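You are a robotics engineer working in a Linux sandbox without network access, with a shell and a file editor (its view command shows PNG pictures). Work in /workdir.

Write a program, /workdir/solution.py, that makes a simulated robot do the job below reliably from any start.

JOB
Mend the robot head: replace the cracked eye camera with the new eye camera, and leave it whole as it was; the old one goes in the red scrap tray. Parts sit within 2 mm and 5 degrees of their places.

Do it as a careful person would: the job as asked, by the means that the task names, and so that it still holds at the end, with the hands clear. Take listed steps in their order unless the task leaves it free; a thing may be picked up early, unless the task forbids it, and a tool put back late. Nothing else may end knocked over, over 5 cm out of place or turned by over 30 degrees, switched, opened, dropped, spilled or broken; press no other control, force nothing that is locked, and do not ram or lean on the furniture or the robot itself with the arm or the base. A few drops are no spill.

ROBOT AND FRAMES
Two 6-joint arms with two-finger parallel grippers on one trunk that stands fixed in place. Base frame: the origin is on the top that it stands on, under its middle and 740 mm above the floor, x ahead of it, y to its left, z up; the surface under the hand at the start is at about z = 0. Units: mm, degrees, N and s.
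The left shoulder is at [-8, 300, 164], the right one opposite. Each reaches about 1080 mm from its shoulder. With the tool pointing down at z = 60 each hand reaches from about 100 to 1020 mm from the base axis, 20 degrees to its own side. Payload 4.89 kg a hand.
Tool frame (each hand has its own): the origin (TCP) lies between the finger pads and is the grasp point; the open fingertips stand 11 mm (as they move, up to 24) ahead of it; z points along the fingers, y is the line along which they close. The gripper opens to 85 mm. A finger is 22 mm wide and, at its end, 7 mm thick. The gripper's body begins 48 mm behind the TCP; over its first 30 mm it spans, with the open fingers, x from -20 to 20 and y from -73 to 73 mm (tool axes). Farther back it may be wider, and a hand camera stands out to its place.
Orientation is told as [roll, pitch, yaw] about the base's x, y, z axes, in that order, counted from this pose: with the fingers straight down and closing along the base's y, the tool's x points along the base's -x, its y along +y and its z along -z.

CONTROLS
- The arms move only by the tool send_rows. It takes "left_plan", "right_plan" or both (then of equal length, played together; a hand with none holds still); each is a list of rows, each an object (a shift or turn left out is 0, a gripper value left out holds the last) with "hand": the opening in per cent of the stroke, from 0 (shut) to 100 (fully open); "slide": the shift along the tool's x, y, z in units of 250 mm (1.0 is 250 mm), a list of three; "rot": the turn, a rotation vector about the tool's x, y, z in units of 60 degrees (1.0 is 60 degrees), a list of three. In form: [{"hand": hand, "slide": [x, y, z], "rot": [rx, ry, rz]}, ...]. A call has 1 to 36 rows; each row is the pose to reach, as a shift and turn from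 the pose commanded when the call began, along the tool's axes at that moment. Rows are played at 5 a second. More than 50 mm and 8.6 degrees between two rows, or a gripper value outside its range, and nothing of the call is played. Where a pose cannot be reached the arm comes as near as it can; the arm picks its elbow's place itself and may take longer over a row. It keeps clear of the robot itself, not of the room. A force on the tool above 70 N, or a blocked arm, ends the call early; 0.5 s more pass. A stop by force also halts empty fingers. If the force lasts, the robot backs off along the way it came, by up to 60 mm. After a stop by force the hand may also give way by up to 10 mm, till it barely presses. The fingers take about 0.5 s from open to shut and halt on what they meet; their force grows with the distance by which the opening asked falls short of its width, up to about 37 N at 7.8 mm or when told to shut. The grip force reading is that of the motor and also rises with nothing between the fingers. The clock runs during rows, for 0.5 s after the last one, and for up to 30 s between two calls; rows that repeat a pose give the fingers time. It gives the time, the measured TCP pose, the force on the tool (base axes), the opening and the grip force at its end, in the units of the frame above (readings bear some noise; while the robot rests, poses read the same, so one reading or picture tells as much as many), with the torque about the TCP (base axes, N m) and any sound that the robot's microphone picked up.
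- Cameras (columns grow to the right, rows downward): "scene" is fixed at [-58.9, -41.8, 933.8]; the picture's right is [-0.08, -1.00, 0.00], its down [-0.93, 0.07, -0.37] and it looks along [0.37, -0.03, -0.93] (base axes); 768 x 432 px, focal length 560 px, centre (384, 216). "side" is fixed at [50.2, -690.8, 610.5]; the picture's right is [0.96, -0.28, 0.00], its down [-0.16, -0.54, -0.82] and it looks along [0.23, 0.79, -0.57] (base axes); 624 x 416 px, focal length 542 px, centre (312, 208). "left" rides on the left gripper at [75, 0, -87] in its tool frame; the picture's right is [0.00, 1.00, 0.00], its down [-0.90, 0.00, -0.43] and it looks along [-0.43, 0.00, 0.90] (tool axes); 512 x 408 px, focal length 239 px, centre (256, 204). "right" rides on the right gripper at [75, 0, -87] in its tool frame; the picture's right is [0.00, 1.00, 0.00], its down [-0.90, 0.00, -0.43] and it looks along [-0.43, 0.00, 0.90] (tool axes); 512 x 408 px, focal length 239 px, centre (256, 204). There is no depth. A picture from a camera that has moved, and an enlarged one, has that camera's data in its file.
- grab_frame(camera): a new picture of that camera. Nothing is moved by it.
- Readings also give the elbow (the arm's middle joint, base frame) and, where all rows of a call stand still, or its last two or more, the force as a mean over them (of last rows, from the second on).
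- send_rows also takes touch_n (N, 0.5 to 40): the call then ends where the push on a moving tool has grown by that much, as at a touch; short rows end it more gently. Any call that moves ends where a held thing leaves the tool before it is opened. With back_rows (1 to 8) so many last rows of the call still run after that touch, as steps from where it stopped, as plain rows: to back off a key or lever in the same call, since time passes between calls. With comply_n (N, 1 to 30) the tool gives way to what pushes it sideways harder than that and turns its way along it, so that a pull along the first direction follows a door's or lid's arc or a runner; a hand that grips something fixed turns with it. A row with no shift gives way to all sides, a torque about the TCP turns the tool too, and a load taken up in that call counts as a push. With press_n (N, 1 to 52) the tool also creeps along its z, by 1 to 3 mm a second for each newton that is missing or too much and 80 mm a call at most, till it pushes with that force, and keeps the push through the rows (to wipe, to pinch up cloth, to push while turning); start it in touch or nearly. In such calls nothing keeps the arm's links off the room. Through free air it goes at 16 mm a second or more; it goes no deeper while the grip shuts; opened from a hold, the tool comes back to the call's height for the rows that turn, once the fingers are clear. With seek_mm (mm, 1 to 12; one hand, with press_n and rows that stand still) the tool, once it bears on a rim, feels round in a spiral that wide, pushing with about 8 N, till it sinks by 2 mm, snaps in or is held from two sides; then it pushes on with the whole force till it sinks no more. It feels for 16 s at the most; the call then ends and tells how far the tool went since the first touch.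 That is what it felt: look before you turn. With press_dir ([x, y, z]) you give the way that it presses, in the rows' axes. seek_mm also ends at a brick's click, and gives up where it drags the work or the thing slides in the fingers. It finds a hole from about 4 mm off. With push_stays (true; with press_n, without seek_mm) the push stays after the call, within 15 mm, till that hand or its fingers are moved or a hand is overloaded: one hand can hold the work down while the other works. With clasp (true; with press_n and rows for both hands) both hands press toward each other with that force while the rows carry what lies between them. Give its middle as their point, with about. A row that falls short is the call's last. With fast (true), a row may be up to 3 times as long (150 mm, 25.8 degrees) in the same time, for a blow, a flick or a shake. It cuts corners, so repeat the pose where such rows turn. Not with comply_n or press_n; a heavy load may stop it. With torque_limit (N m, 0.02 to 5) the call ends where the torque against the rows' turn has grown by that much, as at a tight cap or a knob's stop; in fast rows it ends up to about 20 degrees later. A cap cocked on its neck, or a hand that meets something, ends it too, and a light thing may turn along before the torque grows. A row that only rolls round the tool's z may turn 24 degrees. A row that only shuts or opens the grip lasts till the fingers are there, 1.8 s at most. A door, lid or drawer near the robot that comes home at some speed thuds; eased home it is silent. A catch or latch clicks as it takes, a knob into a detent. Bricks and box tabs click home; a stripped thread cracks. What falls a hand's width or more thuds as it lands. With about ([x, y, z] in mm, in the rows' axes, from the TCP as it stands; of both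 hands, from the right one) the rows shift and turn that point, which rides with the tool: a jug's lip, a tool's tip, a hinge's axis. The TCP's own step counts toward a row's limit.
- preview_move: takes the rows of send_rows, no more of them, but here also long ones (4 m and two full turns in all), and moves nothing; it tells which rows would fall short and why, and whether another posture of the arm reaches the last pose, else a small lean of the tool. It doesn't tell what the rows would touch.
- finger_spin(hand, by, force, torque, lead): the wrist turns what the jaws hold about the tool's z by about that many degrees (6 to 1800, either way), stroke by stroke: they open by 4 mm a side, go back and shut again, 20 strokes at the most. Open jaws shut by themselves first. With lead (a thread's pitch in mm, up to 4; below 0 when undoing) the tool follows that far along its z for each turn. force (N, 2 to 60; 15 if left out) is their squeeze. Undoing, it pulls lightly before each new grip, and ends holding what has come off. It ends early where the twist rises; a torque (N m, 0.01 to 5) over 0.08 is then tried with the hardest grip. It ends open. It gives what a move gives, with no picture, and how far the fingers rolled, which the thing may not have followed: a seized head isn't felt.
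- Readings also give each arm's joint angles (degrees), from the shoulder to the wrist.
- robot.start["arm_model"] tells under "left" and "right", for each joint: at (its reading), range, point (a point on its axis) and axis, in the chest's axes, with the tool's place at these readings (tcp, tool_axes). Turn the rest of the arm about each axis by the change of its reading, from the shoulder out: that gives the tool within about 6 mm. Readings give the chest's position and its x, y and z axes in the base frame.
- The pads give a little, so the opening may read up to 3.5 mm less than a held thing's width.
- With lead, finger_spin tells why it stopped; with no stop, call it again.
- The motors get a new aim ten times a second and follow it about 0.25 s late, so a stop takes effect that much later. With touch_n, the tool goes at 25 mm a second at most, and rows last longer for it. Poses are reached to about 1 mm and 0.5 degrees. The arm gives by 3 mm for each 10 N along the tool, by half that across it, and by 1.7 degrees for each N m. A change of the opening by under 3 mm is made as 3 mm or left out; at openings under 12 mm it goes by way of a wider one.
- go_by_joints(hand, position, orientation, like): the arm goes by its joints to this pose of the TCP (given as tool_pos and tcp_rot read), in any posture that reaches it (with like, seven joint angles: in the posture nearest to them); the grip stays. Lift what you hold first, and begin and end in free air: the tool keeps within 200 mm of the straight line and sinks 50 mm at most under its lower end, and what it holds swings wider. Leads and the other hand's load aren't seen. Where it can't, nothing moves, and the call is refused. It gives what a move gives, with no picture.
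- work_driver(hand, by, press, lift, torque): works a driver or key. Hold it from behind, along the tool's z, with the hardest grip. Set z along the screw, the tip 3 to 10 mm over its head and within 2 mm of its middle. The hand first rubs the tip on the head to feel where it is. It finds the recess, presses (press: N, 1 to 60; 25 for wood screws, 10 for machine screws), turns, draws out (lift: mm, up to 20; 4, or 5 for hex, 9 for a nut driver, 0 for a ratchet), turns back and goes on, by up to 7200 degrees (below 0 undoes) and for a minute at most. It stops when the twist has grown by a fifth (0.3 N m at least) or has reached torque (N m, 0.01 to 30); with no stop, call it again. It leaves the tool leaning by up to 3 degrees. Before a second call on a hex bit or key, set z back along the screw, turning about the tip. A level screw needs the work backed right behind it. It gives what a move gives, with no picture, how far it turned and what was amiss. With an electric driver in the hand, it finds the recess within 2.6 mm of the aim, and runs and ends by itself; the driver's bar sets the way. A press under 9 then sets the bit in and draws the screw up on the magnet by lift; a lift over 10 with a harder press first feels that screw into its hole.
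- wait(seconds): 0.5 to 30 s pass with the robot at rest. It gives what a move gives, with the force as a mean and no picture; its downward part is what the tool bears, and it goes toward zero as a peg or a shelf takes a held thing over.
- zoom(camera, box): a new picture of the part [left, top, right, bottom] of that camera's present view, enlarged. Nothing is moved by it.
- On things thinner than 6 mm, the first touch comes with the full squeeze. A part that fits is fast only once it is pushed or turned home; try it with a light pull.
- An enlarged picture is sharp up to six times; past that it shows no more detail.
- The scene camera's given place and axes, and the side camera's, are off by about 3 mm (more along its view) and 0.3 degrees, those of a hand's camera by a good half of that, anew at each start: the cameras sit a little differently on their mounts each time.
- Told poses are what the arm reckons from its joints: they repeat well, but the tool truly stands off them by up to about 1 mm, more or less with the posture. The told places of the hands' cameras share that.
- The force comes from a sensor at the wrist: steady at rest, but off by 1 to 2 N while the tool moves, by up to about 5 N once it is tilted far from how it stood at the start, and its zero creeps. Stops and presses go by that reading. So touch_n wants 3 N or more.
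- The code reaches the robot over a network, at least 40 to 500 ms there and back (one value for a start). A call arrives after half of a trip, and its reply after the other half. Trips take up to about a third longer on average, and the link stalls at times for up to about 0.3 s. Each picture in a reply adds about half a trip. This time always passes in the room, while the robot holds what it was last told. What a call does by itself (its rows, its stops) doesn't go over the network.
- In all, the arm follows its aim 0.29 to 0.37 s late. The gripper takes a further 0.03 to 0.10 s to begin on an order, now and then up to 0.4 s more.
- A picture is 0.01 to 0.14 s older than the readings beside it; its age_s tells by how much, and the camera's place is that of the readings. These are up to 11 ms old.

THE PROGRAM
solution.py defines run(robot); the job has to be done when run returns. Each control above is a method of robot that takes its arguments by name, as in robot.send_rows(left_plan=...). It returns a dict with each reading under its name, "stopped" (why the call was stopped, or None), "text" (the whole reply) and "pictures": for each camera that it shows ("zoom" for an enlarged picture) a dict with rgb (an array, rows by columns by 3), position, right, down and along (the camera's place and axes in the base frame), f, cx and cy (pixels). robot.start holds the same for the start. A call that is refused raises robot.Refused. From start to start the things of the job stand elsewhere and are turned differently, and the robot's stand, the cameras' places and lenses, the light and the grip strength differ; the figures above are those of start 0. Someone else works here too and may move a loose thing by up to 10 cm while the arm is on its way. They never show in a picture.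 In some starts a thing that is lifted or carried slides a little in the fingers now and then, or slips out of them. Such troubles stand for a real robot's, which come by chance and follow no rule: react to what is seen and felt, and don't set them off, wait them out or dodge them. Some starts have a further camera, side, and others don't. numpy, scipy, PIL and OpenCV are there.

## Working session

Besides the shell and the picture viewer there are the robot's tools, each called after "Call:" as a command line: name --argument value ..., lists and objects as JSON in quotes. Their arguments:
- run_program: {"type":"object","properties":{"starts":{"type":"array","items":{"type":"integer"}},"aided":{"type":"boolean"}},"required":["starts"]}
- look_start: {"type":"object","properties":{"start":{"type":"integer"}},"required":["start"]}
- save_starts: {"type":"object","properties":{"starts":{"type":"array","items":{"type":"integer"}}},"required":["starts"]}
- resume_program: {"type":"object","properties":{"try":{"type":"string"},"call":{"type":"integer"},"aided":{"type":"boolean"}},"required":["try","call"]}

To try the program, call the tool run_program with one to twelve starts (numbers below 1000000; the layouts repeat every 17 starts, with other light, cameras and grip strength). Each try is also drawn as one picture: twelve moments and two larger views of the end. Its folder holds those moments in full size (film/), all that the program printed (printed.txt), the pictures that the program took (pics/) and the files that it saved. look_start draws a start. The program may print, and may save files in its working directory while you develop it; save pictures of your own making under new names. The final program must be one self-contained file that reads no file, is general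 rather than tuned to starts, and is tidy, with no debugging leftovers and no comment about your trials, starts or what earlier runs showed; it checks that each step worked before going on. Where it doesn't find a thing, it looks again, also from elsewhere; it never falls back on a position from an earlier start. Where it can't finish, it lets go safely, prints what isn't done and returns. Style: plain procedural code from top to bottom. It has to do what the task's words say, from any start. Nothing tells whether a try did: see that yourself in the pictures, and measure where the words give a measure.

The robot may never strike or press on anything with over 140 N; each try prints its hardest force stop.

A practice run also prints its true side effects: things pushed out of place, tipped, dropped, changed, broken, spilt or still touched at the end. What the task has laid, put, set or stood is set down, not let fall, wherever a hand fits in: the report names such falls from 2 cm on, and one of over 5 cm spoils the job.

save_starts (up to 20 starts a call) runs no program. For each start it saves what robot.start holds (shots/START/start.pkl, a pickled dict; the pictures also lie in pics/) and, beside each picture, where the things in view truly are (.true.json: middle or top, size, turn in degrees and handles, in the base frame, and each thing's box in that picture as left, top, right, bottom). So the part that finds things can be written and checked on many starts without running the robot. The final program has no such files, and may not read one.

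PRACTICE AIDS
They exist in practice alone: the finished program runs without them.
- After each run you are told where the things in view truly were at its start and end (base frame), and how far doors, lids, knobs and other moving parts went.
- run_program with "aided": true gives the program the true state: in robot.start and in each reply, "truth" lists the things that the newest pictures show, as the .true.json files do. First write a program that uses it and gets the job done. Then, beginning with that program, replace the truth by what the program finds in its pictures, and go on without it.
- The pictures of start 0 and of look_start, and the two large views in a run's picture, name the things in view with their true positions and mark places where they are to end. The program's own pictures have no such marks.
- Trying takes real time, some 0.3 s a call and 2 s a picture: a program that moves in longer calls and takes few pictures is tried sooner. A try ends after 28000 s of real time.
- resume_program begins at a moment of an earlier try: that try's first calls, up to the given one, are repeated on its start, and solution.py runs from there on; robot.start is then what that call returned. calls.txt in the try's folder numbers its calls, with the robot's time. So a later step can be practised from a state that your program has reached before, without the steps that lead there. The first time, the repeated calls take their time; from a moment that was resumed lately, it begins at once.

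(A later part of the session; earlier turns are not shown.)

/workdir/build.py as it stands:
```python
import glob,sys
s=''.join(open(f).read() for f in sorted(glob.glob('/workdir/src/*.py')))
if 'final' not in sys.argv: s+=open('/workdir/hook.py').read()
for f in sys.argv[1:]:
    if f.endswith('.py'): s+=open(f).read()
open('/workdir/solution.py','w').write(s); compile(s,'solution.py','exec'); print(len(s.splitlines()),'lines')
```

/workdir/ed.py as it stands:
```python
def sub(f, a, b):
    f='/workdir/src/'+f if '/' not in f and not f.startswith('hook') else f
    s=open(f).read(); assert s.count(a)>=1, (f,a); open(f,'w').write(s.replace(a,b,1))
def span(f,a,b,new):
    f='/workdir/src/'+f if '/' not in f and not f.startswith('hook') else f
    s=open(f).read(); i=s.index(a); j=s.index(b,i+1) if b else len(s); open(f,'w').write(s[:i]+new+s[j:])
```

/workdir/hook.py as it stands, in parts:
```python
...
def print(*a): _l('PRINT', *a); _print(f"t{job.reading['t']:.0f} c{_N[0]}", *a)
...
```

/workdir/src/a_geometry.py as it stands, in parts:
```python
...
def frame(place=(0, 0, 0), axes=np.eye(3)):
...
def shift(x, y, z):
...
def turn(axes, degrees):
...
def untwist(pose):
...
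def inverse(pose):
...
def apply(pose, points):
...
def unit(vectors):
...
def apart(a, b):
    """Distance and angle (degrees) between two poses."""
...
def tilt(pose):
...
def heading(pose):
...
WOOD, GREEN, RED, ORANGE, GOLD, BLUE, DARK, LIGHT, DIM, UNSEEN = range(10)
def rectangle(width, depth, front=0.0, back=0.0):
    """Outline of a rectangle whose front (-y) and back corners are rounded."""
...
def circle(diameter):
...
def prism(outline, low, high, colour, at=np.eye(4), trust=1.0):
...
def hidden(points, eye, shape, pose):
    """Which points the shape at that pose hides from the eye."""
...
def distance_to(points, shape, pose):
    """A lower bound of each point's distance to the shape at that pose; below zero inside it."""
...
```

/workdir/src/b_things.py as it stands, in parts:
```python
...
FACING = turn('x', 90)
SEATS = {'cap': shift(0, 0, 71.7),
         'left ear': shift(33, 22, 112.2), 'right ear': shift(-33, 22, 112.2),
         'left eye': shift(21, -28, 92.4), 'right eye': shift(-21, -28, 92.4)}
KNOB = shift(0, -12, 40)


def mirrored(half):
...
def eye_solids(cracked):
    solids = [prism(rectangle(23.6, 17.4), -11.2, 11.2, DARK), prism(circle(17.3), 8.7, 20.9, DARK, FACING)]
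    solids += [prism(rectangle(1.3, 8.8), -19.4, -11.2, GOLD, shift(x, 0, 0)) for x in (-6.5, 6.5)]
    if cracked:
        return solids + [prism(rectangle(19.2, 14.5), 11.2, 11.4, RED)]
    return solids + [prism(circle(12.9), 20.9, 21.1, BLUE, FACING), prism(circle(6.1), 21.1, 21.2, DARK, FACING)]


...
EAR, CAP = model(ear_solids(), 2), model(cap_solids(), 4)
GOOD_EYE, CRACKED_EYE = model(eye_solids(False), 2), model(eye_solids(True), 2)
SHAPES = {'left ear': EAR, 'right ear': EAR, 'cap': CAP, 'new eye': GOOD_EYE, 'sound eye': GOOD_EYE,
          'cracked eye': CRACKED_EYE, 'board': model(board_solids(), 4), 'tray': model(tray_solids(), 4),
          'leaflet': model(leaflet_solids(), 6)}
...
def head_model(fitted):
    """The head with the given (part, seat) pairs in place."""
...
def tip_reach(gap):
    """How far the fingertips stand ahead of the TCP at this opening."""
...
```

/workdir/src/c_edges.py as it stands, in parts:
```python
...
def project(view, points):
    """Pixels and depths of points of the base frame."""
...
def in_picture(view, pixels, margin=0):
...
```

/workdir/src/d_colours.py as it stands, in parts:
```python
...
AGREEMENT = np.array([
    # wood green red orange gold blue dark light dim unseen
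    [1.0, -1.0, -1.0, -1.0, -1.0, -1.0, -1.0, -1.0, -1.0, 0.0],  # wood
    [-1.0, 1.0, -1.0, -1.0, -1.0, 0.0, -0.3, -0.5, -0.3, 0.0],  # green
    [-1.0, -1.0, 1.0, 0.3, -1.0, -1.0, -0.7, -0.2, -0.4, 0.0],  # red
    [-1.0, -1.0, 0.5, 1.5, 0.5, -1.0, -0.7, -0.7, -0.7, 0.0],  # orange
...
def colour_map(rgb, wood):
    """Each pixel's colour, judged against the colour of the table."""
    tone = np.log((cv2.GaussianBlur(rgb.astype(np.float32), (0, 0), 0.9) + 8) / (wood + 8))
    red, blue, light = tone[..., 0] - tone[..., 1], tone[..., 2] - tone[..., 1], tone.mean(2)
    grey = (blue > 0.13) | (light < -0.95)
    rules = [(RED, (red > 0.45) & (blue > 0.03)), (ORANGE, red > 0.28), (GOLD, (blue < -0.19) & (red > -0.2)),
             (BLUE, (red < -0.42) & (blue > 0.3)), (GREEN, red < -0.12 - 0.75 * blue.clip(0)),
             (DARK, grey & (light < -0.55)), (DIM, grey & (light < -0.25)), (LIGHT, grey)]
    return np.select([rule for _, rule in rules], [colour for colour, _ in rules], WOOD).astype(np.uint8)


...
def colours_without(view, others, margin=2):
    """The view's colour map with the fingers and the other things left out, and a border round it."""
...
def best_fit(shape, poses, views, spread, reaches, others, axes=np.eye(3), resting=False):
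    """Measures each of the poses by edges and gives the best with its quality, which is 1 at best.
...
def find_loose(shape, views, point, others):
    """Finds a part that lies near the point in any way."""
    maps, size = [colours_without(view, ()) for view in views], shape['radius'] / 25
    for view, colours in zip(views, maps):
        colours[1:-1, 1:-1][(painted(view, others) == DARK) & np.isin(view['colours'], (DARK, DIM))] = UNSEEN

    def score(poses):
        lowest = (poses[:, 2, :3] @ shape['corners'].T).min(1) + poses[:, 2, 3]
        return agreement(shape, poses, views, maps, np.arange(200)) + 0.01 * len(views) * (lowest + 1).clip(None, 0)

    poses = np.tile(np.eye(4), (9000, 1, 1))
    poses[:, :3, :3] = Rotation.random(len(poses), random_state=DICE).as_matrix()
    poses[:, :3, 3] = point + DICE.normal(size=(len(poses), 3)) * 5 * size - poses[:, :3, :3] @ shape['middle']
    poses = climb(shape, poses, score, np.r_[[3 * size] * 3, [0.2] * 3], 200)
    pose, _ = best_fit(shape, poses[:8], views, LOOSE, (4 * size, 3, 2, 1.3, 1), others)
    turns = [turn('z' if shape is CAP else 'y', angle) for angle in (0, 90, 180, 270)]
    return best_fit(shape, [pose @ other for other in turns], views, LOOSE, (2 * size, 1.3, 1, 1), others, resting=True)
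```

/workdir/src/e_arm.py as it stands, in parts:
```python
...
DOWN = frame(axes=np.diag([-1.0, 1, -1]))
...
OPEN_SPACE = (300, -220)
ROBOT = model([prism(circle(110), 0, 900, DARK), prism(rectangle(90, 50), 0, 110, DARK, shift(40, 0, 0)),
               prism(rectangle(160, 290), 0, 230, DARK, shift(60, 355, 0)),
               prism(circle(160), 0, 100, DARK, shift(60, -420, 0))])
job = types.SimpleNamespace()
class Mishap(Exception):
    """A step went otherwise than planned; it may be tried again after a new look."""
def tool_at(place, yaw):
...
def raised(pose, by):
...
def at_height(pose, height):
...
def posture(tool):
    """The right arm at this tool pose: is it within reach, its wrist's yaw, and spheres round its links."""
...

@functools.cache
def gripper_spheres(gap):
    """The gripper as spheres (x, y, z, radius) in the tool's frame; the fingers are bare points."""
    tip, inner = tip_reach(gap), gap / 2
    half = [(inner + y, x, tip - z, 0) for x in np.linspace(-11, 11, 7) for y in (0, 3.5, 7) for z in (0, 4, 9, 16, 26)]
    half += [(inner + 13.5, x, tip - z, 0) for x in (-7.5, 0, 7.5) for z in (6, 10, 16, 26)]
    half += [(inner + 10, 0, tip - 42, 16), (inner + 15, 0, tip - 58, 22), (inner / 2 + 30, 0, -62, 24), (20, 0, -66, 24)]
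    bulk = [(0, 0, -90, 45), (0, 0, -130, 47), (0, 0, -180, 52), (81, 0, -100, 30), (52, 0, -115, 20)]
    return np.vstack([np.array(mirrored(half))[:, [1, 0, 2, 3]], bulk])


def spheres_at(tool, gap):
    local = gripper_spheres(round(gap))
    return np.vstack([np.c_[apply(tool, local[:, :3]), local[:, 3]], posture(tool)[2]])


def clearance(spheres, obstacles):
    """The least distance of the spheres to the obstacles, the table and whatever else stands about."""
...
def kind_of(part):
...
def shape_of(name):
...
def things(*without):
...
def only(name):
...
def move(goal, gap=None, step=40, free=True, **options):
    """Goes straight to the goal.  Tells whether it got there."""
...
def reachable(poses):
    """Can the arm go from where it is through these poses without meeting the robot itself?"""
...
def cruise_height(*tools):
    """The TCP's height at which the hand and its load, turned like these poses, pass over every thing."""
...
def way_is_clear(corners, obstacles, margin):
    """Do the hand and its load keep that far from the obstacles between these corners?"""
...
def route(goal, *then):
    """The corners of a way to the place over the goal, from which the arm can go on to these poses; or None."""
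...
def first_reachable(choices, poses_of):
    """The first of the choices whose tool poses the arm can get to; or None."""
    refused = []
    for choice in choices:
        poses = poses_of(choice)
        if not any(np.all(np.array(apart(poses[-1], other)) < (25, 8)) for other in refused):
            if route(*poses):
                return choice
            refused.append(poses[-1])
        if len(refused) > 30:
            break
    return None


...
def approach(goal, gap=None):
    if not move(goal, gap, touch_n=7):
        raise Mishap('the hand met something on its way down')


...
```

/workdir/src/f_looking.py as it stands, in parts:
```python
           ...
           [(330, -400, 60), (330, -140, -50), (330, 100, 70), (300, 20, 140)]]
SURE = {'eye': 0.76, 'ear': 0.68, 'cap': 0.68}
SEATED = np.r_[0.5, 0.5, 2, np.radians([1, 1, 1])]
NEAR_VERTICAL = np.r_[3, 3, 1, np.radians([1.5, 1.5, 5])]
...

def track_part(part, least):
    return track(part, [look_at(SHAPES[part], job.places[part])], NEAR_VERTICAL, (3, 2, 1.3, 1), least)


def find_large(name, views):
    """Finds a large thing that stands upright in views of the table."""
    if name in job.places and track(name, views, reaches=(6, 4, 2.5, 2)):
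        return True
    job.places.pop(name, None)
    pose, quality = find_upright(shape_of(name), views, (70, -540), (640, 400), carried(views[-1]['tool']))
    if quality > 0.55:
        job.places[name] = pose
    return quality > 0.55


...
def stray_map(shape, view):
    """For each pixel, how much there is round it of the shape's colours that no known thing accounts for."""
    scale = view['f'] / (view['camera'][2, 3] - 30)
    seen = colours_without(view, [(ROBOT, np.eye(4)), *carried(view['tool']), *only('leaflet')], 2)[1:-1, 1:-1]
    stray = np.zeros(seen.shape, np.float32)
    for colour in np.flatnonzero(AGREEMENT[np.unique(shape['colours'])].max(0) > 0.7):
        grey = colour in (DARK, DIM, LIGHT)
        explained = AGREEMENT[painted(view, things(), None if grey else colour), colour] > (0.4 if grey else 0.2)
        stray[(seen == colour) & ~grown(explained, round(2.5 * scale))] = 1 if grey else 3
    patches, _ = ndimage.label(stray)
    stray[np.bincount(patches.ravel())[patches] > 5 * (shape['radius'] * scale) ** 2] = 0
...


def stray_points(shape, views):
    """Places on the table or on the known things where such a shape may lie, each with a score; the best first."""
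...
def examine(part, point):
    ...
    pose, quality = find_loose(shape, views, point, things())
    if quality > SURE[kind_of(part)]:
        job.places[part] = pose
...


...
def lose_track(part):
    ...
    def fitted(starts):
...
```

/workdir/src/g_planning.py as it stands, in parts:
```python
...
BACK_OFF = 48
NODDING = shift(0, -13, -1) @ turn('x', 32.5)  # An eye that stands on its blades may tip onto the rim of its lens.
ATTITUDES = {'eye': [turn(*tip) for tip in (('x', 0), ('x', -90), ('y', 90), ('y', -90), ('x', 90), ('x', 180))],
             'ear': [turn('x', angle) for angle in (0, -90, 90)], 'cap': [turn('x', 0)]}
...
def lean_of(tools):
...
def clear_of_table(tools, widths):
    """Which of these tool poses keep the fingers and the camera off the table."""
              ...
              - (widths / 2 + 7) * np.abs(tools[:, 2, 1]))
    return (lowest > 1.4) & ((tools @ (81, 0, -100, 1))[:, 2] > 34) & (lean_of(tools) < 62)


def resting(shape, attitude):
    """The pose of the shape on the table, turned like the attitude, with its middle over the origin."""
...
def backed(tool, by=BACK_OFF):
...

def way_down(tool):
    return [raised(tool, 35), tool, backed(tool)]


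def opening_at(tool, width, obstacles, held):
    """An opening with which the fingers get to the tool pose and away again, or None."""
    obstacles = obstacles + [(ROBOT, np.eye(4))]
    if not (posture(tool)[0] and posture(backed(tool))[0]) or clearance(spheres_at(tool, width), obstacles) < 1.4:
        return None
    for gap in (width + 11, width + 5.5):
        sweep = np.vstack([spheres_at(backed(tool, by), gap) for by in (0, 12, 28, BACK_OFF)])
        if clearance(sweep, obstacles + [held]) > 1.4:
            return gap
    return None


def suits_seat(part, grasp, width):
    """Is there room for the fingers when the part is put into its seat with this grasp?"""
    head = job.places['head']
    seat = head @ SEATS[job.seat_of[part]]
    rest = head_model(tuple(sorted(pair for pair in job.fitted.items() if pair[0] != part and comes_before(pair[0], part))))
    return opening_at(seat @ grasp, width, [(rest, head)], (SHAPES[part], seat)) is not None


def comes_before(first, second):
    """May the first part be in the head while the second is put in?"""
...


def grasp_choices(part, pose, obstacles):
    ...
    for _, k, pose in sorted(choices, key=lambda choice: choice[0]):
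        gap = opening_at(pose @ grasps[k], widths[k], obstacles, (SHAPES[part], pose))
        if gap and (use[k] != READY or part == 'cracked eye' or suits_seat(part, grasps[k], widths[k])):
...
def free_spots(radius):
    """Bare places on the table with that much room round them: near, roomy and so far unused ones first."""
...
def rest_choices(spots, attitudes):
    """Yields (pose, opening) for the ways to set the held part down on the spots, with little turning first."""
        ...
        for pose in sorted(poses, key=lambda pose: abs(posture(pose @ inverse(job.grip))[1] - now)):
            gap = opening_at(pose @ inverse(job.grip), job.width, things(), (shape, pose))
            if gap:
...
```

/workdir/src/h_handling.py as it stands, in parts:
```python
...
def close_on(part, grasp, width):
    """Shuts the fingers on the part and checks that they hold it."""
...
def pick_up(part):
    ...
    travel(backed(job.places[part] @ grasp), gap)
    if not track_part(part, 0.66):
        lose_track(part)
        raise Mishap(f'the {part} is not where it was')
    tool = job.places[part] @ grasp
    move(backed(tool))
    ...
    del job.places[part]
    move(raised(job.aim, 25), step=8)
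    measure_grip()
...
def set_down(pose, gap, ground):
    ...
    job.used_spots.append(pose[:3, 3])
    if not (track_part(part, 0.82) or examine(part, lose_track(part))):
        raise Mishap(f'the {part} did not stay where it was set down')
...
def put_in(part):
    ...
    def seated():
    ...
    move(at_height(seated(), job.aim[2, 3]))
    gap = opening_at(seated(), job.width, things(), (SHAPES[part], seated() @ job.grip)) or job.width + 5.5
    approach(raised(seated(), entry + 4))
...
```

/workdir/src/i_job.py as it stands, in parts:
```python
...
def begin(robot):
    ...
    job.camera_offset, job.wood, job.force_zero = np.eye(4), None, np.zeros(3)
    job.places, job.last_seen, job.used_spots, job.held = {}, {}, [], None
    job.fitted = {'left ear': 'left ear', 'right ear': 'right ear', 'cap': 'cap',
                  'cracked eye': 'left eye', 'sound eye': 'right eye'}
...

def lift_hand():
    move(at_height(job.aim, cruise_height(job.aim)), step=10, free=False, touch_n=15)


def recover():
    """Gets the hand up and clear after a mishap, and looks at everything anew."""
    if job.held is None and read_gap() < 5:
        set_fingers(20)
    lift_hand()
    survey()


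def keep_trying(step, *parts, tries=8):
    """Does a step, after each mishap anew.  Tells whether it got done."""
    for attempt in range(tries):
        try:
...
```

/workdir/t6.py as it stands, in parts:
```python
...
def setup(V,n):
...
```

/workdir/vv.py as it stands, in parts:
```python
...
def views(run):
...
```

```bash
cd /workdir && cat > t7.py <<'E'
from t6 import *
import collections
V=views('016_start13'); setup(V,21)
print(job.held, job.width, {k:np.round(p[:3,3]).tolist() for k,p in job.places.items()})
spots=free_spots(SHAPES[job.held]['radius']+12); print(np.array(spots)[:,:2].tolist())
for a in ATTITUDES['eye']:
    t=resting(GOOD_EYE,a)@inverse(job.grip)
    sp=gripper_spheres(30); z=apply(t,sp[:,:3])[:,2]-sp[:,3]
    sp2=gripper_spheres(36); z2=apply(t,sp2[:,:3])[:,2]-sp2[:,3]
    print(round(float(lean_of(t))), z.min().round(1), sp[z.argmin()].round(1), z2.min().round(1), clear_of_table(t[None],np.array([30.])))
V=views('016_start8'); setup(V,14)
t=shift(345.4,-134.6,67.3)@turn('xyz',[0,-36,0.1])@DOWN
for n,p in job.places.items(): print(n, np.round(p[:3,3]), round(heading(p)), round(clearance(spheres_at(t,35.5),[(shape_of(n),p)]),1))
S=spheres_at(t,35.5); d=distance_to(S[:,:3],shape_of('head'),job.places['head'])-S[:,3]
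for k in np.argsort(d)[:4]: print(S[k].round(), d[k].round(1), apply(inverse(t),S[k,:3]).round())
E
python3 t7.py; python3 vv.py m1.png 3 1 016_start8:14,18,19,26,27,31
```

```text
new eye 30.0 {'head': [228.0, -89.0, 1.0], 'tray': [250.0, 184.0, -2.0], 'board': [207.0, -309.0, 0.0], 'leaflet': [539.0, -11.0, 2.0]}
[[315.0, -205.0], [365.0, -175.0], [375.0, -225.0], [345.0, -295.0], [375.0, -335.0], [345.0, -5.0], [395.0, -285.0], [375.0, -125.0], [365.0, -55.0], [425.0, -325.0], [375.0, -385.0], [315.0, -255.0]]
49 9.7 [-11.   22.   24.1   0. ] 10.1 [ True]
90 -47.4 [  0.  -37.5 -62.   24. ] -48.9 [False]
41 0.6 [ 11.  -22.   24.1   0. ] 1.0 [False]
139 -190.3 [   0.    0. -180.   52.] -190.3 [False]
90 -45.7 [  0.   37.5 -62.   24. ] -47.2 [False]
131 -173.4 [   0.    0. -180.   52.] -173.4 [False]
head [258. -28.  -0.] -82 2.0
tray [298. 140.  -4.] -100 41.8
board [ 295. -276.   -1.] -90 41.8
leaflet [587. -30.  -1.] -93 41.8
new eye [ 381. -129.   12.] 0 19.4
[309. -96. 117.  24.] 2.0 [  0.  39. -62.]
[ 325. -102.   95.   22.] 12.2 [  0.  33. -35.]
[ 292. -135.  140.   45.] 13.1 [  0.  -0. -90.]
[ 269. -135.  172.   47.] 13.7 [   0.    0. -130.]
```

View /workdir/runs/016_start8/film.png

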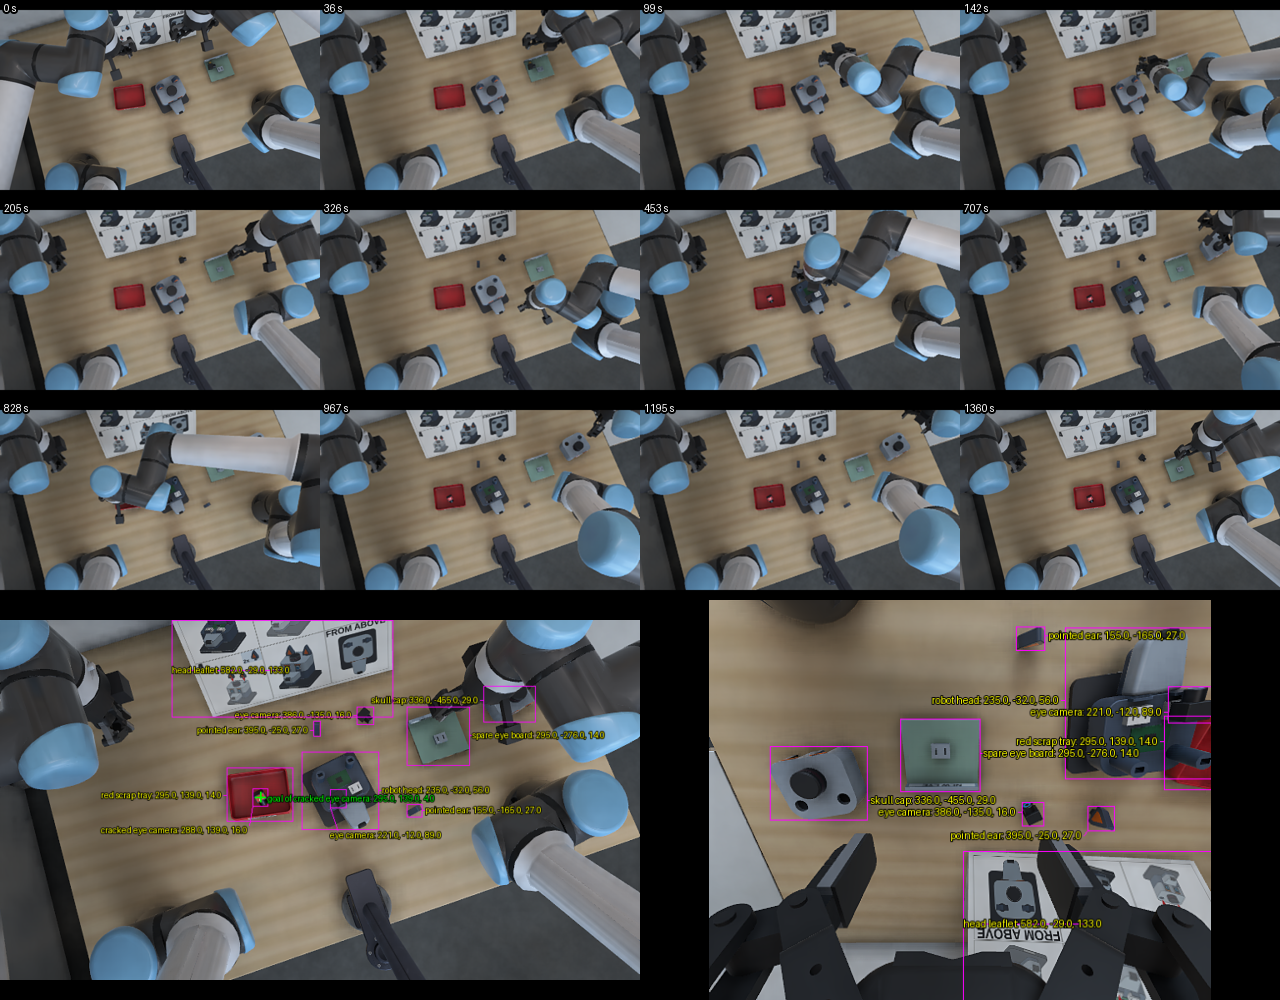

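```bash
cd /workdir && cat > t7.py <<'E'
from t6 import *
V=views('016_start13'); setup(V,21)
spots=free_spots(SHAPES[job.held]['radius']+12)
print(len(list(rest_choices(spots[:3],ATTITUDES['eye'][:1]))))
pose=shift(*spots[2])@resting(GOOD_EYE,np.eye(4)); t=pose@inverse(job.grip)
for gap in (41,35.5):
  for by in (0,12,28,48):
    S=spheres_at(backed(t,by),gap); d=distance_to(S[:,:3],GOOD_EYE,pose)-S[:,3]; k=d.argmin(); print(gap,by,d[k].round(1),apply(inverse(backed(t,by)),S[k,:3]).round(1),S[k,3])
print(untwist(inverse(job.grip)@DOWN))
E
python3 t7.py; grep -n "c144\]" runs/016_start13/log.txt | cut -c1-200 | head
```

```text
0
41 0 0.8 [  0.  -30.5 -19.1] 16.0
41 12 5.1 [-7.3 20.5 22.9] 0.0
41 28 6.6 [ -0.  -20.5  22.9] 0.0
41 48 21.3 [  0.  -27.5  22.9] 0.0
35.5 0 0.3 [  0.  -28.  -18.5] 16.0
35.5 12 2.6 [ 0.  18.  23.5] 0.0
35.5 28 6.2 [  0.  -18.   23.5] 0.0
35.5 48 20.9 [  0.  -25.   23.5] 0.0
[-14.36  -5.69  14.42  -1.3    0.     2.85]
125:[187 c144]   fit new eye views [20] q 0.93 -> 331.5 -249.0 37.1 10.6 89.1 -70.0 moved 1.9 1.1
126:[187 c144]   grip -14.4 -5.7 14.4 -0.1 49.0 179.5
127:[187 c144] PRINT Trouble: there is no place to set the new eye down.
128:[187 c144] > recover
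```

```bash
cd /workdir && python3 - <<'E'
from ed import *
sub('b_things.py','''        return solids + [prism(rectangle(19.2, 14.5), 11.2, 11.4, RED)]
''','''        cross = [prism(rectangle(14.6, 2.1), 11.4, 11.5, LIGHT, turn('z', angle), 0.3) for angle in (-41, 41)]
        return solids + cross + [prism(rectangle(19.2, 14.5), 11.2, 11.4, RED),
                                 prism(circle(12.9), 20.9, 21.1, LIGHT, FACING, 0)]
''')
sub('d_colours.py','''    rules = [(RED, (red > 0.45) & (blue > 0.03)), (ORANGE, red > 0.28), (GOLD, (blue < -0.19) & (red > -0.2)),
             (BLUE, (red < -0.42) & (blue > 0.3)), (GREEN, red < -0.12 - 0.75 * blue.clip(0)),
             (DARK, grey & (light < -0.55)), (DIM, grey & (light < -0.25)), (LIGHT, grey)]''',
'''    rules = [(RED, (red > 0.45) & (blue > 0.03)), (ORANGE, (red > 0.28) & (blue < 0.2)),
             (GOLD, (blue < -0.19) & (red > -0.2)), (BLUE, (red < -0.42) & (blue > 0.3)),
             (GREEN, red < -0.12 - 0.75 * blue.clip(0)),
             (DARK, grey & (light < -0.55)), (DIM, grey & (light < -0.25)), (LIGHT, grey)]''')
sub('d_colours.py','''    maps, size = [colours_without(view, ()) for view in views], shape['radius'] / 25
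''','''    maps, size = [colours_without(view, ()) for view in views], shape['radius'] / 25
    numbers = np.flatnonzero(shape['colours'] != RED)[:200]  # Red would fit anywhere on the tray.
''')
sub('d_colours.py','''maps, np.arange(200)) +''','''maps, numbers) +''')
span('e_arm.py','@functools.cache\ndef gripper_spheres','def spheres_at','''@functools.cache
def gripper_spheres(gap):
    """The gripper as spheres (x, y, z, radius) in the tool's frame: the fingers bare, the rest with room to spare."""
    tip, inner = tip_reach(gap), gap / 2
    half = [(inner + y, x, tip - z, 0)
            for x in np.linspace(-11, 11, 7) for y in (0, 3.5, 7) for z in (0, 4, 9, 16, 26)]
    half += [(inner + 13.5, x, tip - z, 0) for x in (-7.5, 0, 7.5) for z in (6, 10, 16, 26)]
    half += [(inner + 13, 0, tip - 42, 17), (inner + 18, 0, tip - 58, 25), (20, 0, -68, 30)]
    half += [(inner / 4 + 42, x, -66, 27) for x in (-6, 6)]
    bulk = [(0, 0, -92, 50), (0, 0, -130, 52), (0, 0, -180, 57), (81, 0, -100, 34), (52, 0, -115, 24)]
    return np.vstack([np.array(mirrored(half))[:, [1, 0, 2, 3]], bulk])


''')
sub('g_planning.py','''@ (81, 0, -100, 1))[:, 2] > 34)''','''@ (81, 0, -100, 1))[:, 2] > 38)''')
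span('g_planning.py','def way_down','def comes_before','''def way_down(tool):
    return [raised(tool, 35), tool, backed(tool), at_height(backed(tool), cruise_height(tool))]


def opening_at(tool, width, obstacles, between_fingers=()):
    """An opening with which the fingers get to the tool pose and away again, or None."""
    obstacles = obstacles + [(ROBOT, np.eye(4))]
    if not (posture(tool)[0] and posture(backed(tool))[0]) or clearance(spheres_at(tool, width), obstacles) < 1.4:
        return None
    for gap in (width + 11, width + 5.5):
        sweep = np.vstack([spheres_at(backed(tool, by), gap) for by in (0, 12, 28, BACK_OFF)])
        if clearance(sweep, [*obstacles, *between_fingers]) > 1.4:
            return gap
    return None


def suits_seat(part, grasp, width):
    """Is there room for the fingers when the part is put into its seat with this grasp?"""
    head = job.places['head']
    rest = [pair for pair in job.fitted.items() if pair[0] != part and comes_before(pair[0], part)]
    tool = head @ SEATS[job.seat_of[part]] @ grasp
    return opening_at(tool, width, [(head_model(tuple(sorted(rest))), head), *only('leaflet')]) is not None


''')
sub('g_planning.py','''obstacles, (SHAPES[part], pose))''','''obstacles, [(SHAPES[part], pose)])''')
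sub('g_planning.py','''job.width, things(), (shape, pose))''','''job.width, things())''')
sub('h_handling.py','''things(), (SHAPES[part], seated() @ job.grip)) or''','''things()) or''')
# nodding
sub('g_planning.py','''NODDING = shift(0, -13, -1) @ turn('x', 32.5)  # An eye that stands on its blades may tip onto the rim of its lens.
''','')
sub('b_things.py','''KNOB = shift(0, -12, 40)
''','''KNOB = shift(0, -12, 40)
NODDING = shift(0, -13, -1) @ turn('x', 32.5)  # An eye that stands on its blades may tip onto the rim of its lens.
''')
span('f_looking.py','def track_part','def find_large','''def track_part(part, least):
    """Measures a loose part anew from where the hand is.  Tells whether it is there."""
    shape, pose = SHAPES[part], job.places[part]
    poses = [pose, pose @ NODDING] if kind_of(part) == 'eye' and tilt(pose) < 8 else [pose]
    view = look(np.mean([apply(pose, shape['middle']) for pose in poses], axis=0), 2.3 * shape['radius'] + 20)
    pose, quality = best_fit(shape, poses, [view], NEAR_VERTICAL, (4, 3, 2, 1.3, 1), things(part))
    if quality >= least:
        job.places[part] = pose
    return quality >= least


''')
sub('h_handling.py','''    if not track_part(part, 0.66):
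        lose_track(part)
        raise Mishap(f'the {part} is not where it was')
''','''    planned = job.places[part]
    if not track_part(part, 0.66):
        lose_track(part)
        raise Mishap(f'the {part} is not where it was')
    if apart(planned, job.places[part])[1] > 15:
        raise Mishap(f'the {part} has tipped')
''')
# shun
sub('e_arm.py','''    refused = []
    for choice in choices:
        poses = poses_of(choice)
        if not any(np.all(np.array(apart(poses[-1], other)) < (25, 8)) for other in refused):
            if route(*poses):
                return choice
            refused.append(poses[-1])
''','''    refused = list(job.bumps)
    for choice in choices:
        poses = poses_of(choice)
        if not any(np.all(np.array(apart(pose, other)) < (25, 8)) for pose in poses[:2] for other in refused):
            if route(*poses):
                return choice
            refused.append(poses[0])
''')
sub('e_arm.py','''    if not move(goal, gap, touch_n=7):
''','''    if not move(goal, gap, touch_n=7):
        job.bumps = job.bumps[-3:] + [goal]
''')
sub('i_job.py','''    job.places, job.last_seen, job.used_spots, job.held = {}, {}, [], None
''','''    job.places, job.last_seen, job.held = {}, {}, None
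    job.used_spots, job.bumps = [], []
''')
span('i_job.py','def lift_hand','def recover','''def lift_hand():
    """Gets the hand up to where it is free to travel, if need be by way of a step aside."""
    steps = [(*(far * circle(2)[k]), rise) for far in (60, 130, 240) for k in range(0, 24, 3) for rise in (25, 0)]
    for step in [(0, 0, 0)] + steps:
        aside = shift(*step) @ job.aim
        above = at_height(aside, cruise_height(aside))
        middle = (*OPEN_SPACE, above[2, 3])
        if not any(step) or way_is_clear([job.aim, aside, above], things(), 2):
            if any(reachable([aside, above, last]) for last in (frame(middle, above[:3, :3]), tool_at(middle, 20))):
                for corner in (aside, above):
                    move(corner, step=10, free=False, touch_n=15)
                return


''')
E
python3 build.py; cat > t7.py <<'E'
from t6 import *
for run,n0 in (('016_start0',45),('016_start3',48),('016_start8',62),('016_start10',45),('016_start11',45),('016_start15',40)):
    V=views(run); setup(V,n0)
    look=lambda *a: V[n0]
    globals()['look']=look
    import t6; t6.look=look
    pose=job.places['cracked eye']
    P,q=best_fit(CRACKED_EYE,[pose,pose@NODDING],[V[n0]],NEAR_VERTICAL,(4,3,2,1.3,1),things('cracked eye'))
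    P2,q2=find_loose(CRACKED_EYE,V[n0+1:n0+4],apply(pose,CRACKED_EYE['middle']),things('cracked eye'))
    setup(V,n0+7); job.bumps=[]
    pts=stray_points(CRACKED_EYE,job_views) if False else stray_points(CRACKED_EYE,V[n0+4:n0+7])
    print(run,round(q,2),round(tilt(P)),round(q2,2),np.round(apart(P,P2),1),P2[:3,3].round(),[(np.round(p).tolist(),round(float(s),2)) for p,s in pts[:3]])
E
python3 t7.py
```

```text
1712 lines
016_start0 0.78 31 0.81 [1.  0.4] [280. 144.  23.] [([282.0, 150.0, 13.0], 0.34), ([415.0, -335.0, 11.0], 0.2), ([385.0, -355.0, 11.0], 0.17)]
016_start3 0.84 34 0.83 [1.8 0.6] [239. 128.  23.] [([465.0, 5.0, 11.0], 0.38), ([455.0, 55.0, 11.0], 0.38), ([475.0, -35.0, 11.0], 0.32)]
016_start8 0.79 32 0.76 [0.5 3. ] [290. 140.  22.] [([285.0, 145.0, 11.0], 0.32), ([335.0, -395.0, 11.0], 0.19), ([361.0, -480.0, 50.0], 0.15)]
016_start10 0.79 32 0.79 [0.5 0.3] [173. 128.  23.] [([174.0, 129.0, 14.0], 0.38), ([415.0, -435.0, 11.0], 0.28), ([375.0, -465.0, 11.0], 0.19)]
016_start11 0.32 1 0.8 [14.2 31.2] [254. 155.  23.] [([325.0, -445.0, 11.0], 0.33), ([258.0, 162.0, 14.0], 0.24), ([363.0, -469.0, 50.0], 0.16)]Traceback (most recent call last):
  File "/workdir/t7.py", line 3, in <module>
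    V=views(run); setup(V,n0)
  File "/workdir/vv.py", line 5, in views
    V=pickle.load(open(f'/workdir/runs/{run}/views.pkl','rb'))
                  ~~~~^^^^^^^^^^^^^^^^^^^^^^^^^^^^^^^^^^^^^^^
FileNotFoundError: [Errno 2] No such file or directory: '/workdir/runs/016_start15/views.pkl'
```

```bash
cd /workdir && python3 - <<'E'
from ed import *
sub('f_looking.py','''SURE = {'eye': 0.76, 'ear': 0.68, 'cap': 0.68}
''','')
sub('f_looking.py','''    if quality > SURE[kind_of(part)]:''','''    if quality > (0.76 if part == 'new eye' else 0.68):''')
sub('f_looking.py','''    for colour in np.flatnonzero(AGREEMENT[np.unique(shape['colours'])].max(0) > 0.7):
''','''    telling = [colour for colour in np.unique(shape['colours']) if colour != LIGHT or shape is CAP]
    for colour in np.flatnonzero(AGREEMENT[telling].max(0) > 0.7):
''')
span('h_handling.py','''    planned = job.places[part]
''','''    move(raised(job.aim, 25), step=8)''','''    planned, there = job.places[part], track_part(part, 0.66)
    pose = job.places[part]
    lose_track(part)
    if not there or apart(planned, pose)[1] > 15:
        raise Mishap(f'the {part} is not where it was')
    move(backed(pose @ grasp))
    approach(pose @ grasp)
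    close_on(part, grasp, width)
''')
sub('h_handling.py','track_part(part, 0.82)','track_part(part, 0.75)')
E
python3 build.py; sed -i "s/,('016_start15',40)//" t7.py; python3 t7.py; sed -n '/^def pick_up/,/^def set_down/p' src/h_handling.py
```

```text
1709 lines
016_start0 0.78 31 0.81 [1.  0.4] [280. 144.  23.] [([285.0, 145.0, 11.0], 0.3), ([415.0, -335.0, 11.0], 0.2), ([385.0, -355.0, 11.0], 0.17)]
016_start3 0.84 34 0.83 [1.8 0.6] [239. 128.  23.] [([315.0, -365.0, 11.0], 0.23), ([235.0, 125.0, 11.0], 0.22), ([585.0, 95.0, 11.0], 0.22)]
016_start8 0.79 32 0.76 [0.5 3. ] [290. 140.  22.] [([292.0, 142.0, 11.0], 0.22), ([335.0, -395.0, 11.0], 0.19), ([343.0, -459.0, 70.0], 0.15)]
016_start10 0.79 32 0.79 [0.5 0.3] [173. 128.  23.] [([174.0, 129.0, 14.0], 0.34), ([415.0, -435.0, 11.0], 0.28), ([375.0, -465.0, 11.0], 0.19)]
016_start11 0.32 1 0.8 [14.2 31.2] [254. 155.  23.] [([325.0, -445.0, 11.0], 0.33), ([263.0, 162.0, 14.0], 0.18), ([361.0, -472.0, 50.0], 0.16)]
def pick_up(part):
    """Takes a loose part and lifts it.  Tells how useful the grasp is."""
    if part not in job.places:
        locate(part)
    job.places[part], grasp, width, gap, use = plan_grasp(part, job.places[part], things(part))
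    travel(backed(job.places[part] @ grasp), gap)
    planned, there = job.places[part], track_part(part, 0.66)
    pose = job.places[part]
    lose_track(part)
    if not there or apart(planned, pose)[1] > 15:
        raise Mishap(f'the {part} is not where it was')
    move(backed(pose @ grasp))
    approach(pose @ grasp)
    close_on(part, grasp, width)
    move(raised(job.aim, 25), step=8)
    measure_grip()
    return use


def set_down(pose, gap, ground):
```

```bash
cd /workdir && cat > t7.py <<'E'
from t6 import *
for run in ('015_start7','015_start9','015_start16','015_start14','015_start1','016_start0','016_start3','016_start8','016_start10','016_start11'):
    V=views(run); B=[]
    for v in V:
        for name,fitted,pose,q in v.get('fits',[]):
            if 'ear' in name and q>0.7:
                m=EAR['colours']==ORANGE; P=apply(pose,EAR['skin'][m]); N=EAR['normals'][m]@pose[:3,:3].T; eye=v['camera'][:3,3]
                ok=((unit(eye-P)*N).sum(1)>0.25)&~hidden(P,eye,v['fingers'],v['tool']); px=project(v,P[ok])[0]; px=px[in_picture(v,px)].astype(int)
                if len(px)>10:
                    t=np.log((cv2.GaussianBlur(v['rgb'].astype(np.float32),(0,0),.9)[px[:,1],px[:,0]]+8)/(v['wood']+8)); B.append((np.median(t[:,0]-t[:,1]),np.median(t[:,2]-t[:,1])))
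    B=np.array(B); print(run,len(B),B.min(0).round(2),B.max(0).round(2))
E
python3 t7.py
```

```text
015_start7 14 [ 0.47 -0.77] [ 0.56 -0.32]
015_start9 14 [ 0.48 -0.79] [ 0.55 -0.41]
015_start16 14 [ 0.46 -0.74] [ 0.55 -0.34]
015_start14 14 [ 0.52 -0.91] [ 0.55 -0.48]
015_start1 14 [ 0.43 -0.7 ] [ 0.55 -0.28]
016_start0 6 [ 0.44 -0.68] [ 0.51 -0.44]
016_start3 6 [ 0.52 -0.72] [ 0.56 -0.42]
016_start8 6 [ 0.51 -0.85] [ 0.55 -0.52]
016_start10 6 [ 0.47 -0.66] [ 0.57 -0.33]
016_start11 6 [ 0.49 -0.74] [ 0.55 -0.36]
```

Call:
run_program --starts '[0,2,4,5,8,13]' --aided true

```text
start 0: the program ran to its end; ended at 643 s after 503 calls; force stops 0; side effects: none; picture: runs/017_start0/film.png
truly, at the start (base frame, mm): robot head middle [233.0, -79.0, 56.0], turned -137.0 degrees; skull cap middle [248.0, -96.0, 101.0], turned -137.0 degrees; eye camera middle [241.0, -56.0, 89.0], turned -137.0 degrees; eye camera middle [221.0, -233.0, 14.0], turned 172.0 degrees; pointed ear middle [288.0, -89.0, 127.0], turned -137.0 degrees; pointed ear middle [239.0, -134.0, 127.0], turned -137.0 degrees; cracked eye camera middle [210.0, -85.0, 89.0], turned -137.0 degrees; head scrap top [284.0, 137.0, 4.0], turned -87.0 degrees; spare eye board middle [283.0, -278.0, 14.0], turned -98.0 degrees; head leaflet middle [583.0, -33.0, 133.0], turned -82.0 degrees; red scrap tray middle [284.0, 137.0, 14.0], turned -87.0 degrees
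truly, at the end (base frame, mm): robot head middle [233.0, -79.0, 56.0], turned -137.0 degrees; skull cap middle [249.0, -96.0, 101.0], turned -137.0 degrees; eye camera middle [241.0, -57.0, 89.0], turned -137.0 degrees; eye camera middle [210.0, -85.0, 89.0], turned -137.0 degrees; pointed ear middle [287.0, -90.0, 127.0], turned -138.0 degrees; pointed ear middle [239.0, -134.0, 127.0], turned -138.0 degrees; cracked eye camera middle [277.0, 145.0, 16.0], turned -140.0 degrees; head scrap top [284.0, 137.0, 4.0], turned -87.0 degrees; spare eye board middle [283.0, -278.0, 14.0], turned -98.0 degrees; red scrap tray middle [284.0, 137.0, 14.0], turned -87.0 degrees; head leaflet middle [583.0, -33.0, 133.0], turned -82.0 degrees
t124 c89 Trouble: the new eye slipped out of the fingers.
t217 c159 Trouble: the new eye slipped out of the fingers.
t637 c498 The head is mended and the cracked eye is in the tray.
calls 503 views 97 real 852s

start 2: the program ran to its end; ended at 408 s after 393 calls; force stops 0; side effects: none; picture: runs/017_start2/film.png
truly, at the start (base frame, mm): robot head middle [265.0, -45.0, 56.0], turned -116.0 degrees; skull cap middle [286.0, -55.0, 101.0], turned -116.0 degrees; eye camera middle [265.0, -21.0, 89.0], turned -116.0 degrees; eye camera middle [223.0, -304.0, 23.0], turned 72.0 degrees; pointed ear middle [320.0, -35.0, 127.0], turned -116.0 degrees; pointed ear middle [291.0, -94.0, 127.0], turned -116.0 degrees; cracked eye camera middle [246.0, -58.0, 89.0], turned -116.0 degrees; head scrap top [220.0, 160.0, 4.0], turned -84.0 degrees; head leaflet middle [532.0, -27.0, 133.0], turned -79.0 degrees; red scrap tray middle [220.0, 160.0, 14.0], turned -84.0 degrees; spare eye board middle [206.0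, -352.0, 14.0], turned -104.0 degrees
truly, at the end (base frame, mm): robot head middle [265.0, -45.0, 56.0], turned -117.0 degrees; skull cap middle [286.0, -55.0, 101.0], turned -116.0 degrees; eye camera middle [265.0, -21.0, 89.0], turned -117.0 degrees; eye camera middle [246.0, -59.0, 89.0], turned -117.0 degrees; pointed ear middle [320.0, -35.0, 127.0], turned -116.0 degrees; pointed ear middle [291.0, -94.0, 127.0], turned -117.0 degrees; cracked eye camera middle [210.0, 161.0, 16.0], turned -100.0 degrees; head scrap top [220.0, 160.0, 4.0], turned -84.0 degrees; spare eye board middle [206.0, -352.0, 14.0], turned -104.0 degrees; red scrap tray middle [220.0, 160.0, 14.0], turned -84.0 degrees; head leaflet middle [532.0, -27.0, 133.0], turned -79.0 degrees
t404 c388 The head is mended and the cracked eye is in the tray.
calls 393 views 76 real 600s

start 4: the program ran to its end; ended at 394 s after 325 calls; force stops 0; side effects: none; picture: runs/017_start4/film.png
truly, at the start (base frame, mm): robot head middle [213.0, -54.0, 56.0], turned -61.0 degrees; skull cap middle [233.0, -43.0, 101.0], turned -61.0 degrees; eye camera middle [193.0, -41.0, 89.0], turned -61.0 degrees; eye camera middle [198.0, -292.0, 23.0], turned 51.0 degrees; pointed ear middle [236.0, -3.0, 127.0], turned -61.0 degrees; pointed ear middle [269.0, -61.0, 127.0], turned -61.0 degrees; cracked eye camera middle [214.0, -78.0, 89.0], turned -61.0 degrees; head scrap top [203.0, 149.0, 4.0], turned -90.0 degrees; head leaflet middle [544.0, -207.0, 133.0], turned -81.0 degrees; spare eye board middle [238.0, -290.0, 14.0], turned -87.0 degrees; red scrap tray middle [203.0, 149.0, 14.0], turned -90.0 degrees
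truly, at the end (base frame, mm): robot head middle [213.0, -54.0, 56.0], turned -61.0 degrees; skull cap middle [233.0, -43.0, 101.0], turned -61.0 degrees; eye camera middle [193.0, -41.0, 89.0], turned -61.0 degrees; eye camera middle [214.0, -78.0, 89.0], turned -61.0 degrees; pointed ear middle [236.0, -3.0, 127.0], turned -61.0 degrees; pointed ear middle [269.0, -61.0, 127.0], turned -61.0 degrees; cracked eye camera middle [192.0, 143.0, 16.0], turned -60.0 degrees; head scrap top [203.0, 149.0, 4.0], turned -90.0 degrees; spare eye board middle [238.0, -290.0, 14.0], turned -87.0 degrees; head leaflet middle [544.0, -207.0, 133.0], turned -81.0 degrees; red scrap tray middle [203.0, 149.0, 14.0], turned -90.0 degrees
t388 c320 The head is mended and the cracked eye is in the tray.
calls 325 views 71 real 557s

start 5: the program ran to its end; ended at 421 s after 375 calls; force stops 0; side effects: none; picture: runs/017_start5/film.png
truly, at the start (base frame, mm): robot head middle [255.0, -108.0, 56.0], turned -159.0 degrees; skull cap middle [264.0, -129.0, 101.0], turned -159.0 degrees; eye camera middle [271.0, -90.0, 89.0], turned -159.0 degrees; eye camera middle [182.0, -321.0, 23.0], turned -155.0 degrees; pointed ear middle [302.0, -138.0, 127.0], turned -159.0 degrees; pointed ear middle [241.0, -162.0, 127.0], turned -159.0 degrees; cracked eye camera middle [232.0, -105.0, 89.0], turned -159.0 degrees; head scrap top [205.0, 128.0, 4.0], turned -100.0 degrees; head leaflet middle [524.0, -111.0, 133.0], turned -83.0 degrees; red scrap tray middle [205.0, 128.0, 14.0], turned -100.0 degrees; yellow blade fuse middle [478.0, -368.0, 628.0], turned -90.0 degrees; fuse and relay board middle [540.0, -340.0, 614.0], turned -90.0 degrees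; spare eye board middle [230.0, -311.0, 14.0], turned -79.0 degrees; orange blade fuse middle [478.0, -424.0, 628.0], turned -90.0 degrees; blue power relay middle [565.0, -417.0, 630.0], turned -90.0 degrees
truly, at the end (base frame, mm): robot head middle [255.0, -108.0, 56.0], turned -159.0 degrees; skull cap middle [264.0, -130.0, 101.0], turned -159.0 degrees; eye camera middle [271.0, -90.0, 89.0], turned -159.0 degrees; eye camera middle [232.0, -105.0, 89.0], turned -159.0 degrees; pointed ear middle [302.0, -138.0, 127.0], turned -159.0 degrees; pointed ear middle [241.0, -162.0, 127.0], turned -159.0 degrees; cracked eye camera middle [202.0, 139.0, 16.0], turned -160.0 degrees; head scrap top [205.0, 128.0, 4.0], turned -100.0 degrees; spare eye board middle [230.0, -311.0, 14.0], turned -79.0 degrees; head leaflet middle [524.0, -111.0, 133.0], turned -83.0 degrees; red scrap tray middle [205.0, 128.0, 14.0], turned -100.0 degrees; yellow blade fuse middle [478.0, -368.0, 628.0], turned -90.0 degrees; fuse and relay board middle [540.0, -340.0, 614.0], turned -90.0 degrees
t415 c370 The head is mended and the cracked eye is in the tray.
calls 375 views 76 real 609s

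start 8: the program ran to its end; ended at 475 s after 364 calls; force stops 0; side effects: none; picture: runs/017_start8/film.png
truly, at the start (base frame, mm): robot head middle [235.0, -32.0, 56.0], turned -82.0 degrees; skull cap middle [258.0, -29.0, 101.0], turned -82.0 degrees; eye camera middle [221.0, -12.0, 89.0], turned -82.0 degrees; eye camera middle [313.0, -244.0, 23.0], turned -96.0 degrees; pointed ear middle [275.0, 7.0, 127.0], turned -82.0 degrees; pointed ear middle [284.0, -58.0, 127.0], turned -82.0 degrees; cracked eye camera middle [227.0, -54.0, 89.0], turned -82.0 degrees; head scrap top [295.0, 139.0, 4.0], turned -101.0 degrees; red scrap tray middle [295.0, 139.0, 14.0], turned -101.0 degrees; head leaflet middle [582.0, -29.0, 133.0], turned -93.0 degrees; spare eye board middle [295.0, -276.0, 14.0], turned -90.0 degrees
truly, at the end (base frame, mm): robot head middle [235.0, -32.0, 56.0], turned -82.0 degrees; skull cap middle [258.0, -28.0, 101.0], turned -82.0 degrees; eye camera middle [221.0, -12.0, 89.0], turned -82.0 degrees; eye camera middle [227.0, -54.0, 89.0], turned -82.0 degrees; pointed ear middle [275.0, 7.0, 127.0], turned -82.0 degrees; pointed ear middle [284.0, -58.0, 127.0], turned -82.0 degrees; cracked eye camera middle [285.0, 138.0, 16.0], turned -80.0 degrees; head scrap top [295.0, 139.0, 4.0], turned -101.0 degrees; spare eye board middle [295.0, -276.0, 14.0], turned -90.0 degrees; red scrap tray middle [295.0, 139.0, 14.0], turned -101.0 degrees; head leaflet middle [582.0, -29.0, 133.0], turned -93.0 degrees
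t468 c359 The head is mended and the cracked eye is in the tray.
calls 364 views 76 real 649s

start 13: the program ran to its end; ended at 653 s after 407 calls; force stops 0; side effects: none; picture: runs/017_start13/film.png
truly, at the start (base frame, mm): robot head middle [208.0, -101.0, 56.0], turned -56.0 degrees; skull cap middle [228.0, -88.0, 101.0], turned -56.0 degrees; eye camera middle [188.0, -89.0, 89.0], turned -56.0 degrees; eye camera middle [224.0, -411.0, 12.0], turned -38.0 degrees; pointed ear middle [228.0, -48.0, 127.0], turned -56.0 degrees; pointed ear middle [264.0, -103.0, 127.0], turned -56.0 degrees; cracked eye camera middle [211.0, -124.0, 89.0], turned -56.0 degrees; head scrap top [251.0, 186.0, 4.0], turned -123.0 degrees; head leaflet middle [538.0, -12.0, 133.0], turned -82.0 degrees; spare eye board middle [207.0, -308.0, 14.0], turned -73.0 degrees; red scrap tray middle [251.0, 186.0, 14.0], turned -123.0 degrees; motor card board middle [540.0, 140.0, 614.0], turned -90.0 degrees; orange clamp bar middle [548.0, 140.0, 623.0], turned -90.0 degrees; purple motor card middle [482.0, 109.0, 635.0], turned -90.0 degrees; purple motor card middle [482.0, 165.0, 635.0], turned -90.0 degrees; green blade fuse middle [478.0, -256.0, 628.0], turned -90.0 degrees
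truly, at the end (base frame, mm): robot head middle [208.0, -101.0, 56.0], turned -56.0 degrees; skull cap middle [228.0, -88.0, 101.0], turned -56.0 degrees; eye camera middle [188.0, -89.0, 89.0], turned -56.0 degrees; eye camera middle [211.0, -125.0, 89.0], turned -56.0 degrees; pointed ear middle [228.0, -49.0, 127.0], turned -57.0 degrees; pointed ear middle [264.0, -103.0, 127.0], turned -56.0 degrees; cracked eye camera middle [240.0, 179.0, 16.0], turned -60.0 degrees; head scrap top [251.0, 186.0, 4.0], turned -123.0 degrees; spare eye board middle [207.0, -308.0, 14.0], turned -73.0 degrees; red scrap tray middle [251.0, 186.0, 14.0], turned -123.0 degrees; head leaflet middle [538.0, -12.0, 133.0], turned -82.0 degrees; purple motor card middle [482.0, 221.0, 635.0], turned -90.0 degrees; motor card board middle [540.0, 140.0, 614.0], turned -90.0 degrees; purple motor card middle [482.0, 165.0, 635.0], turned -90.0 degrees; orange clamp bar middle [548.0, 140.0, 623.0], turned -90.0 degrees; black thumb nut middle [598.0, 170.0, 619.0], turned -90.0 degrees
t77 c52 Trouble: the hand met something on its way down.
t644 c402 The head is mended and the cracked eye is in the tray.
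calls 407 views 83 real 826s
```

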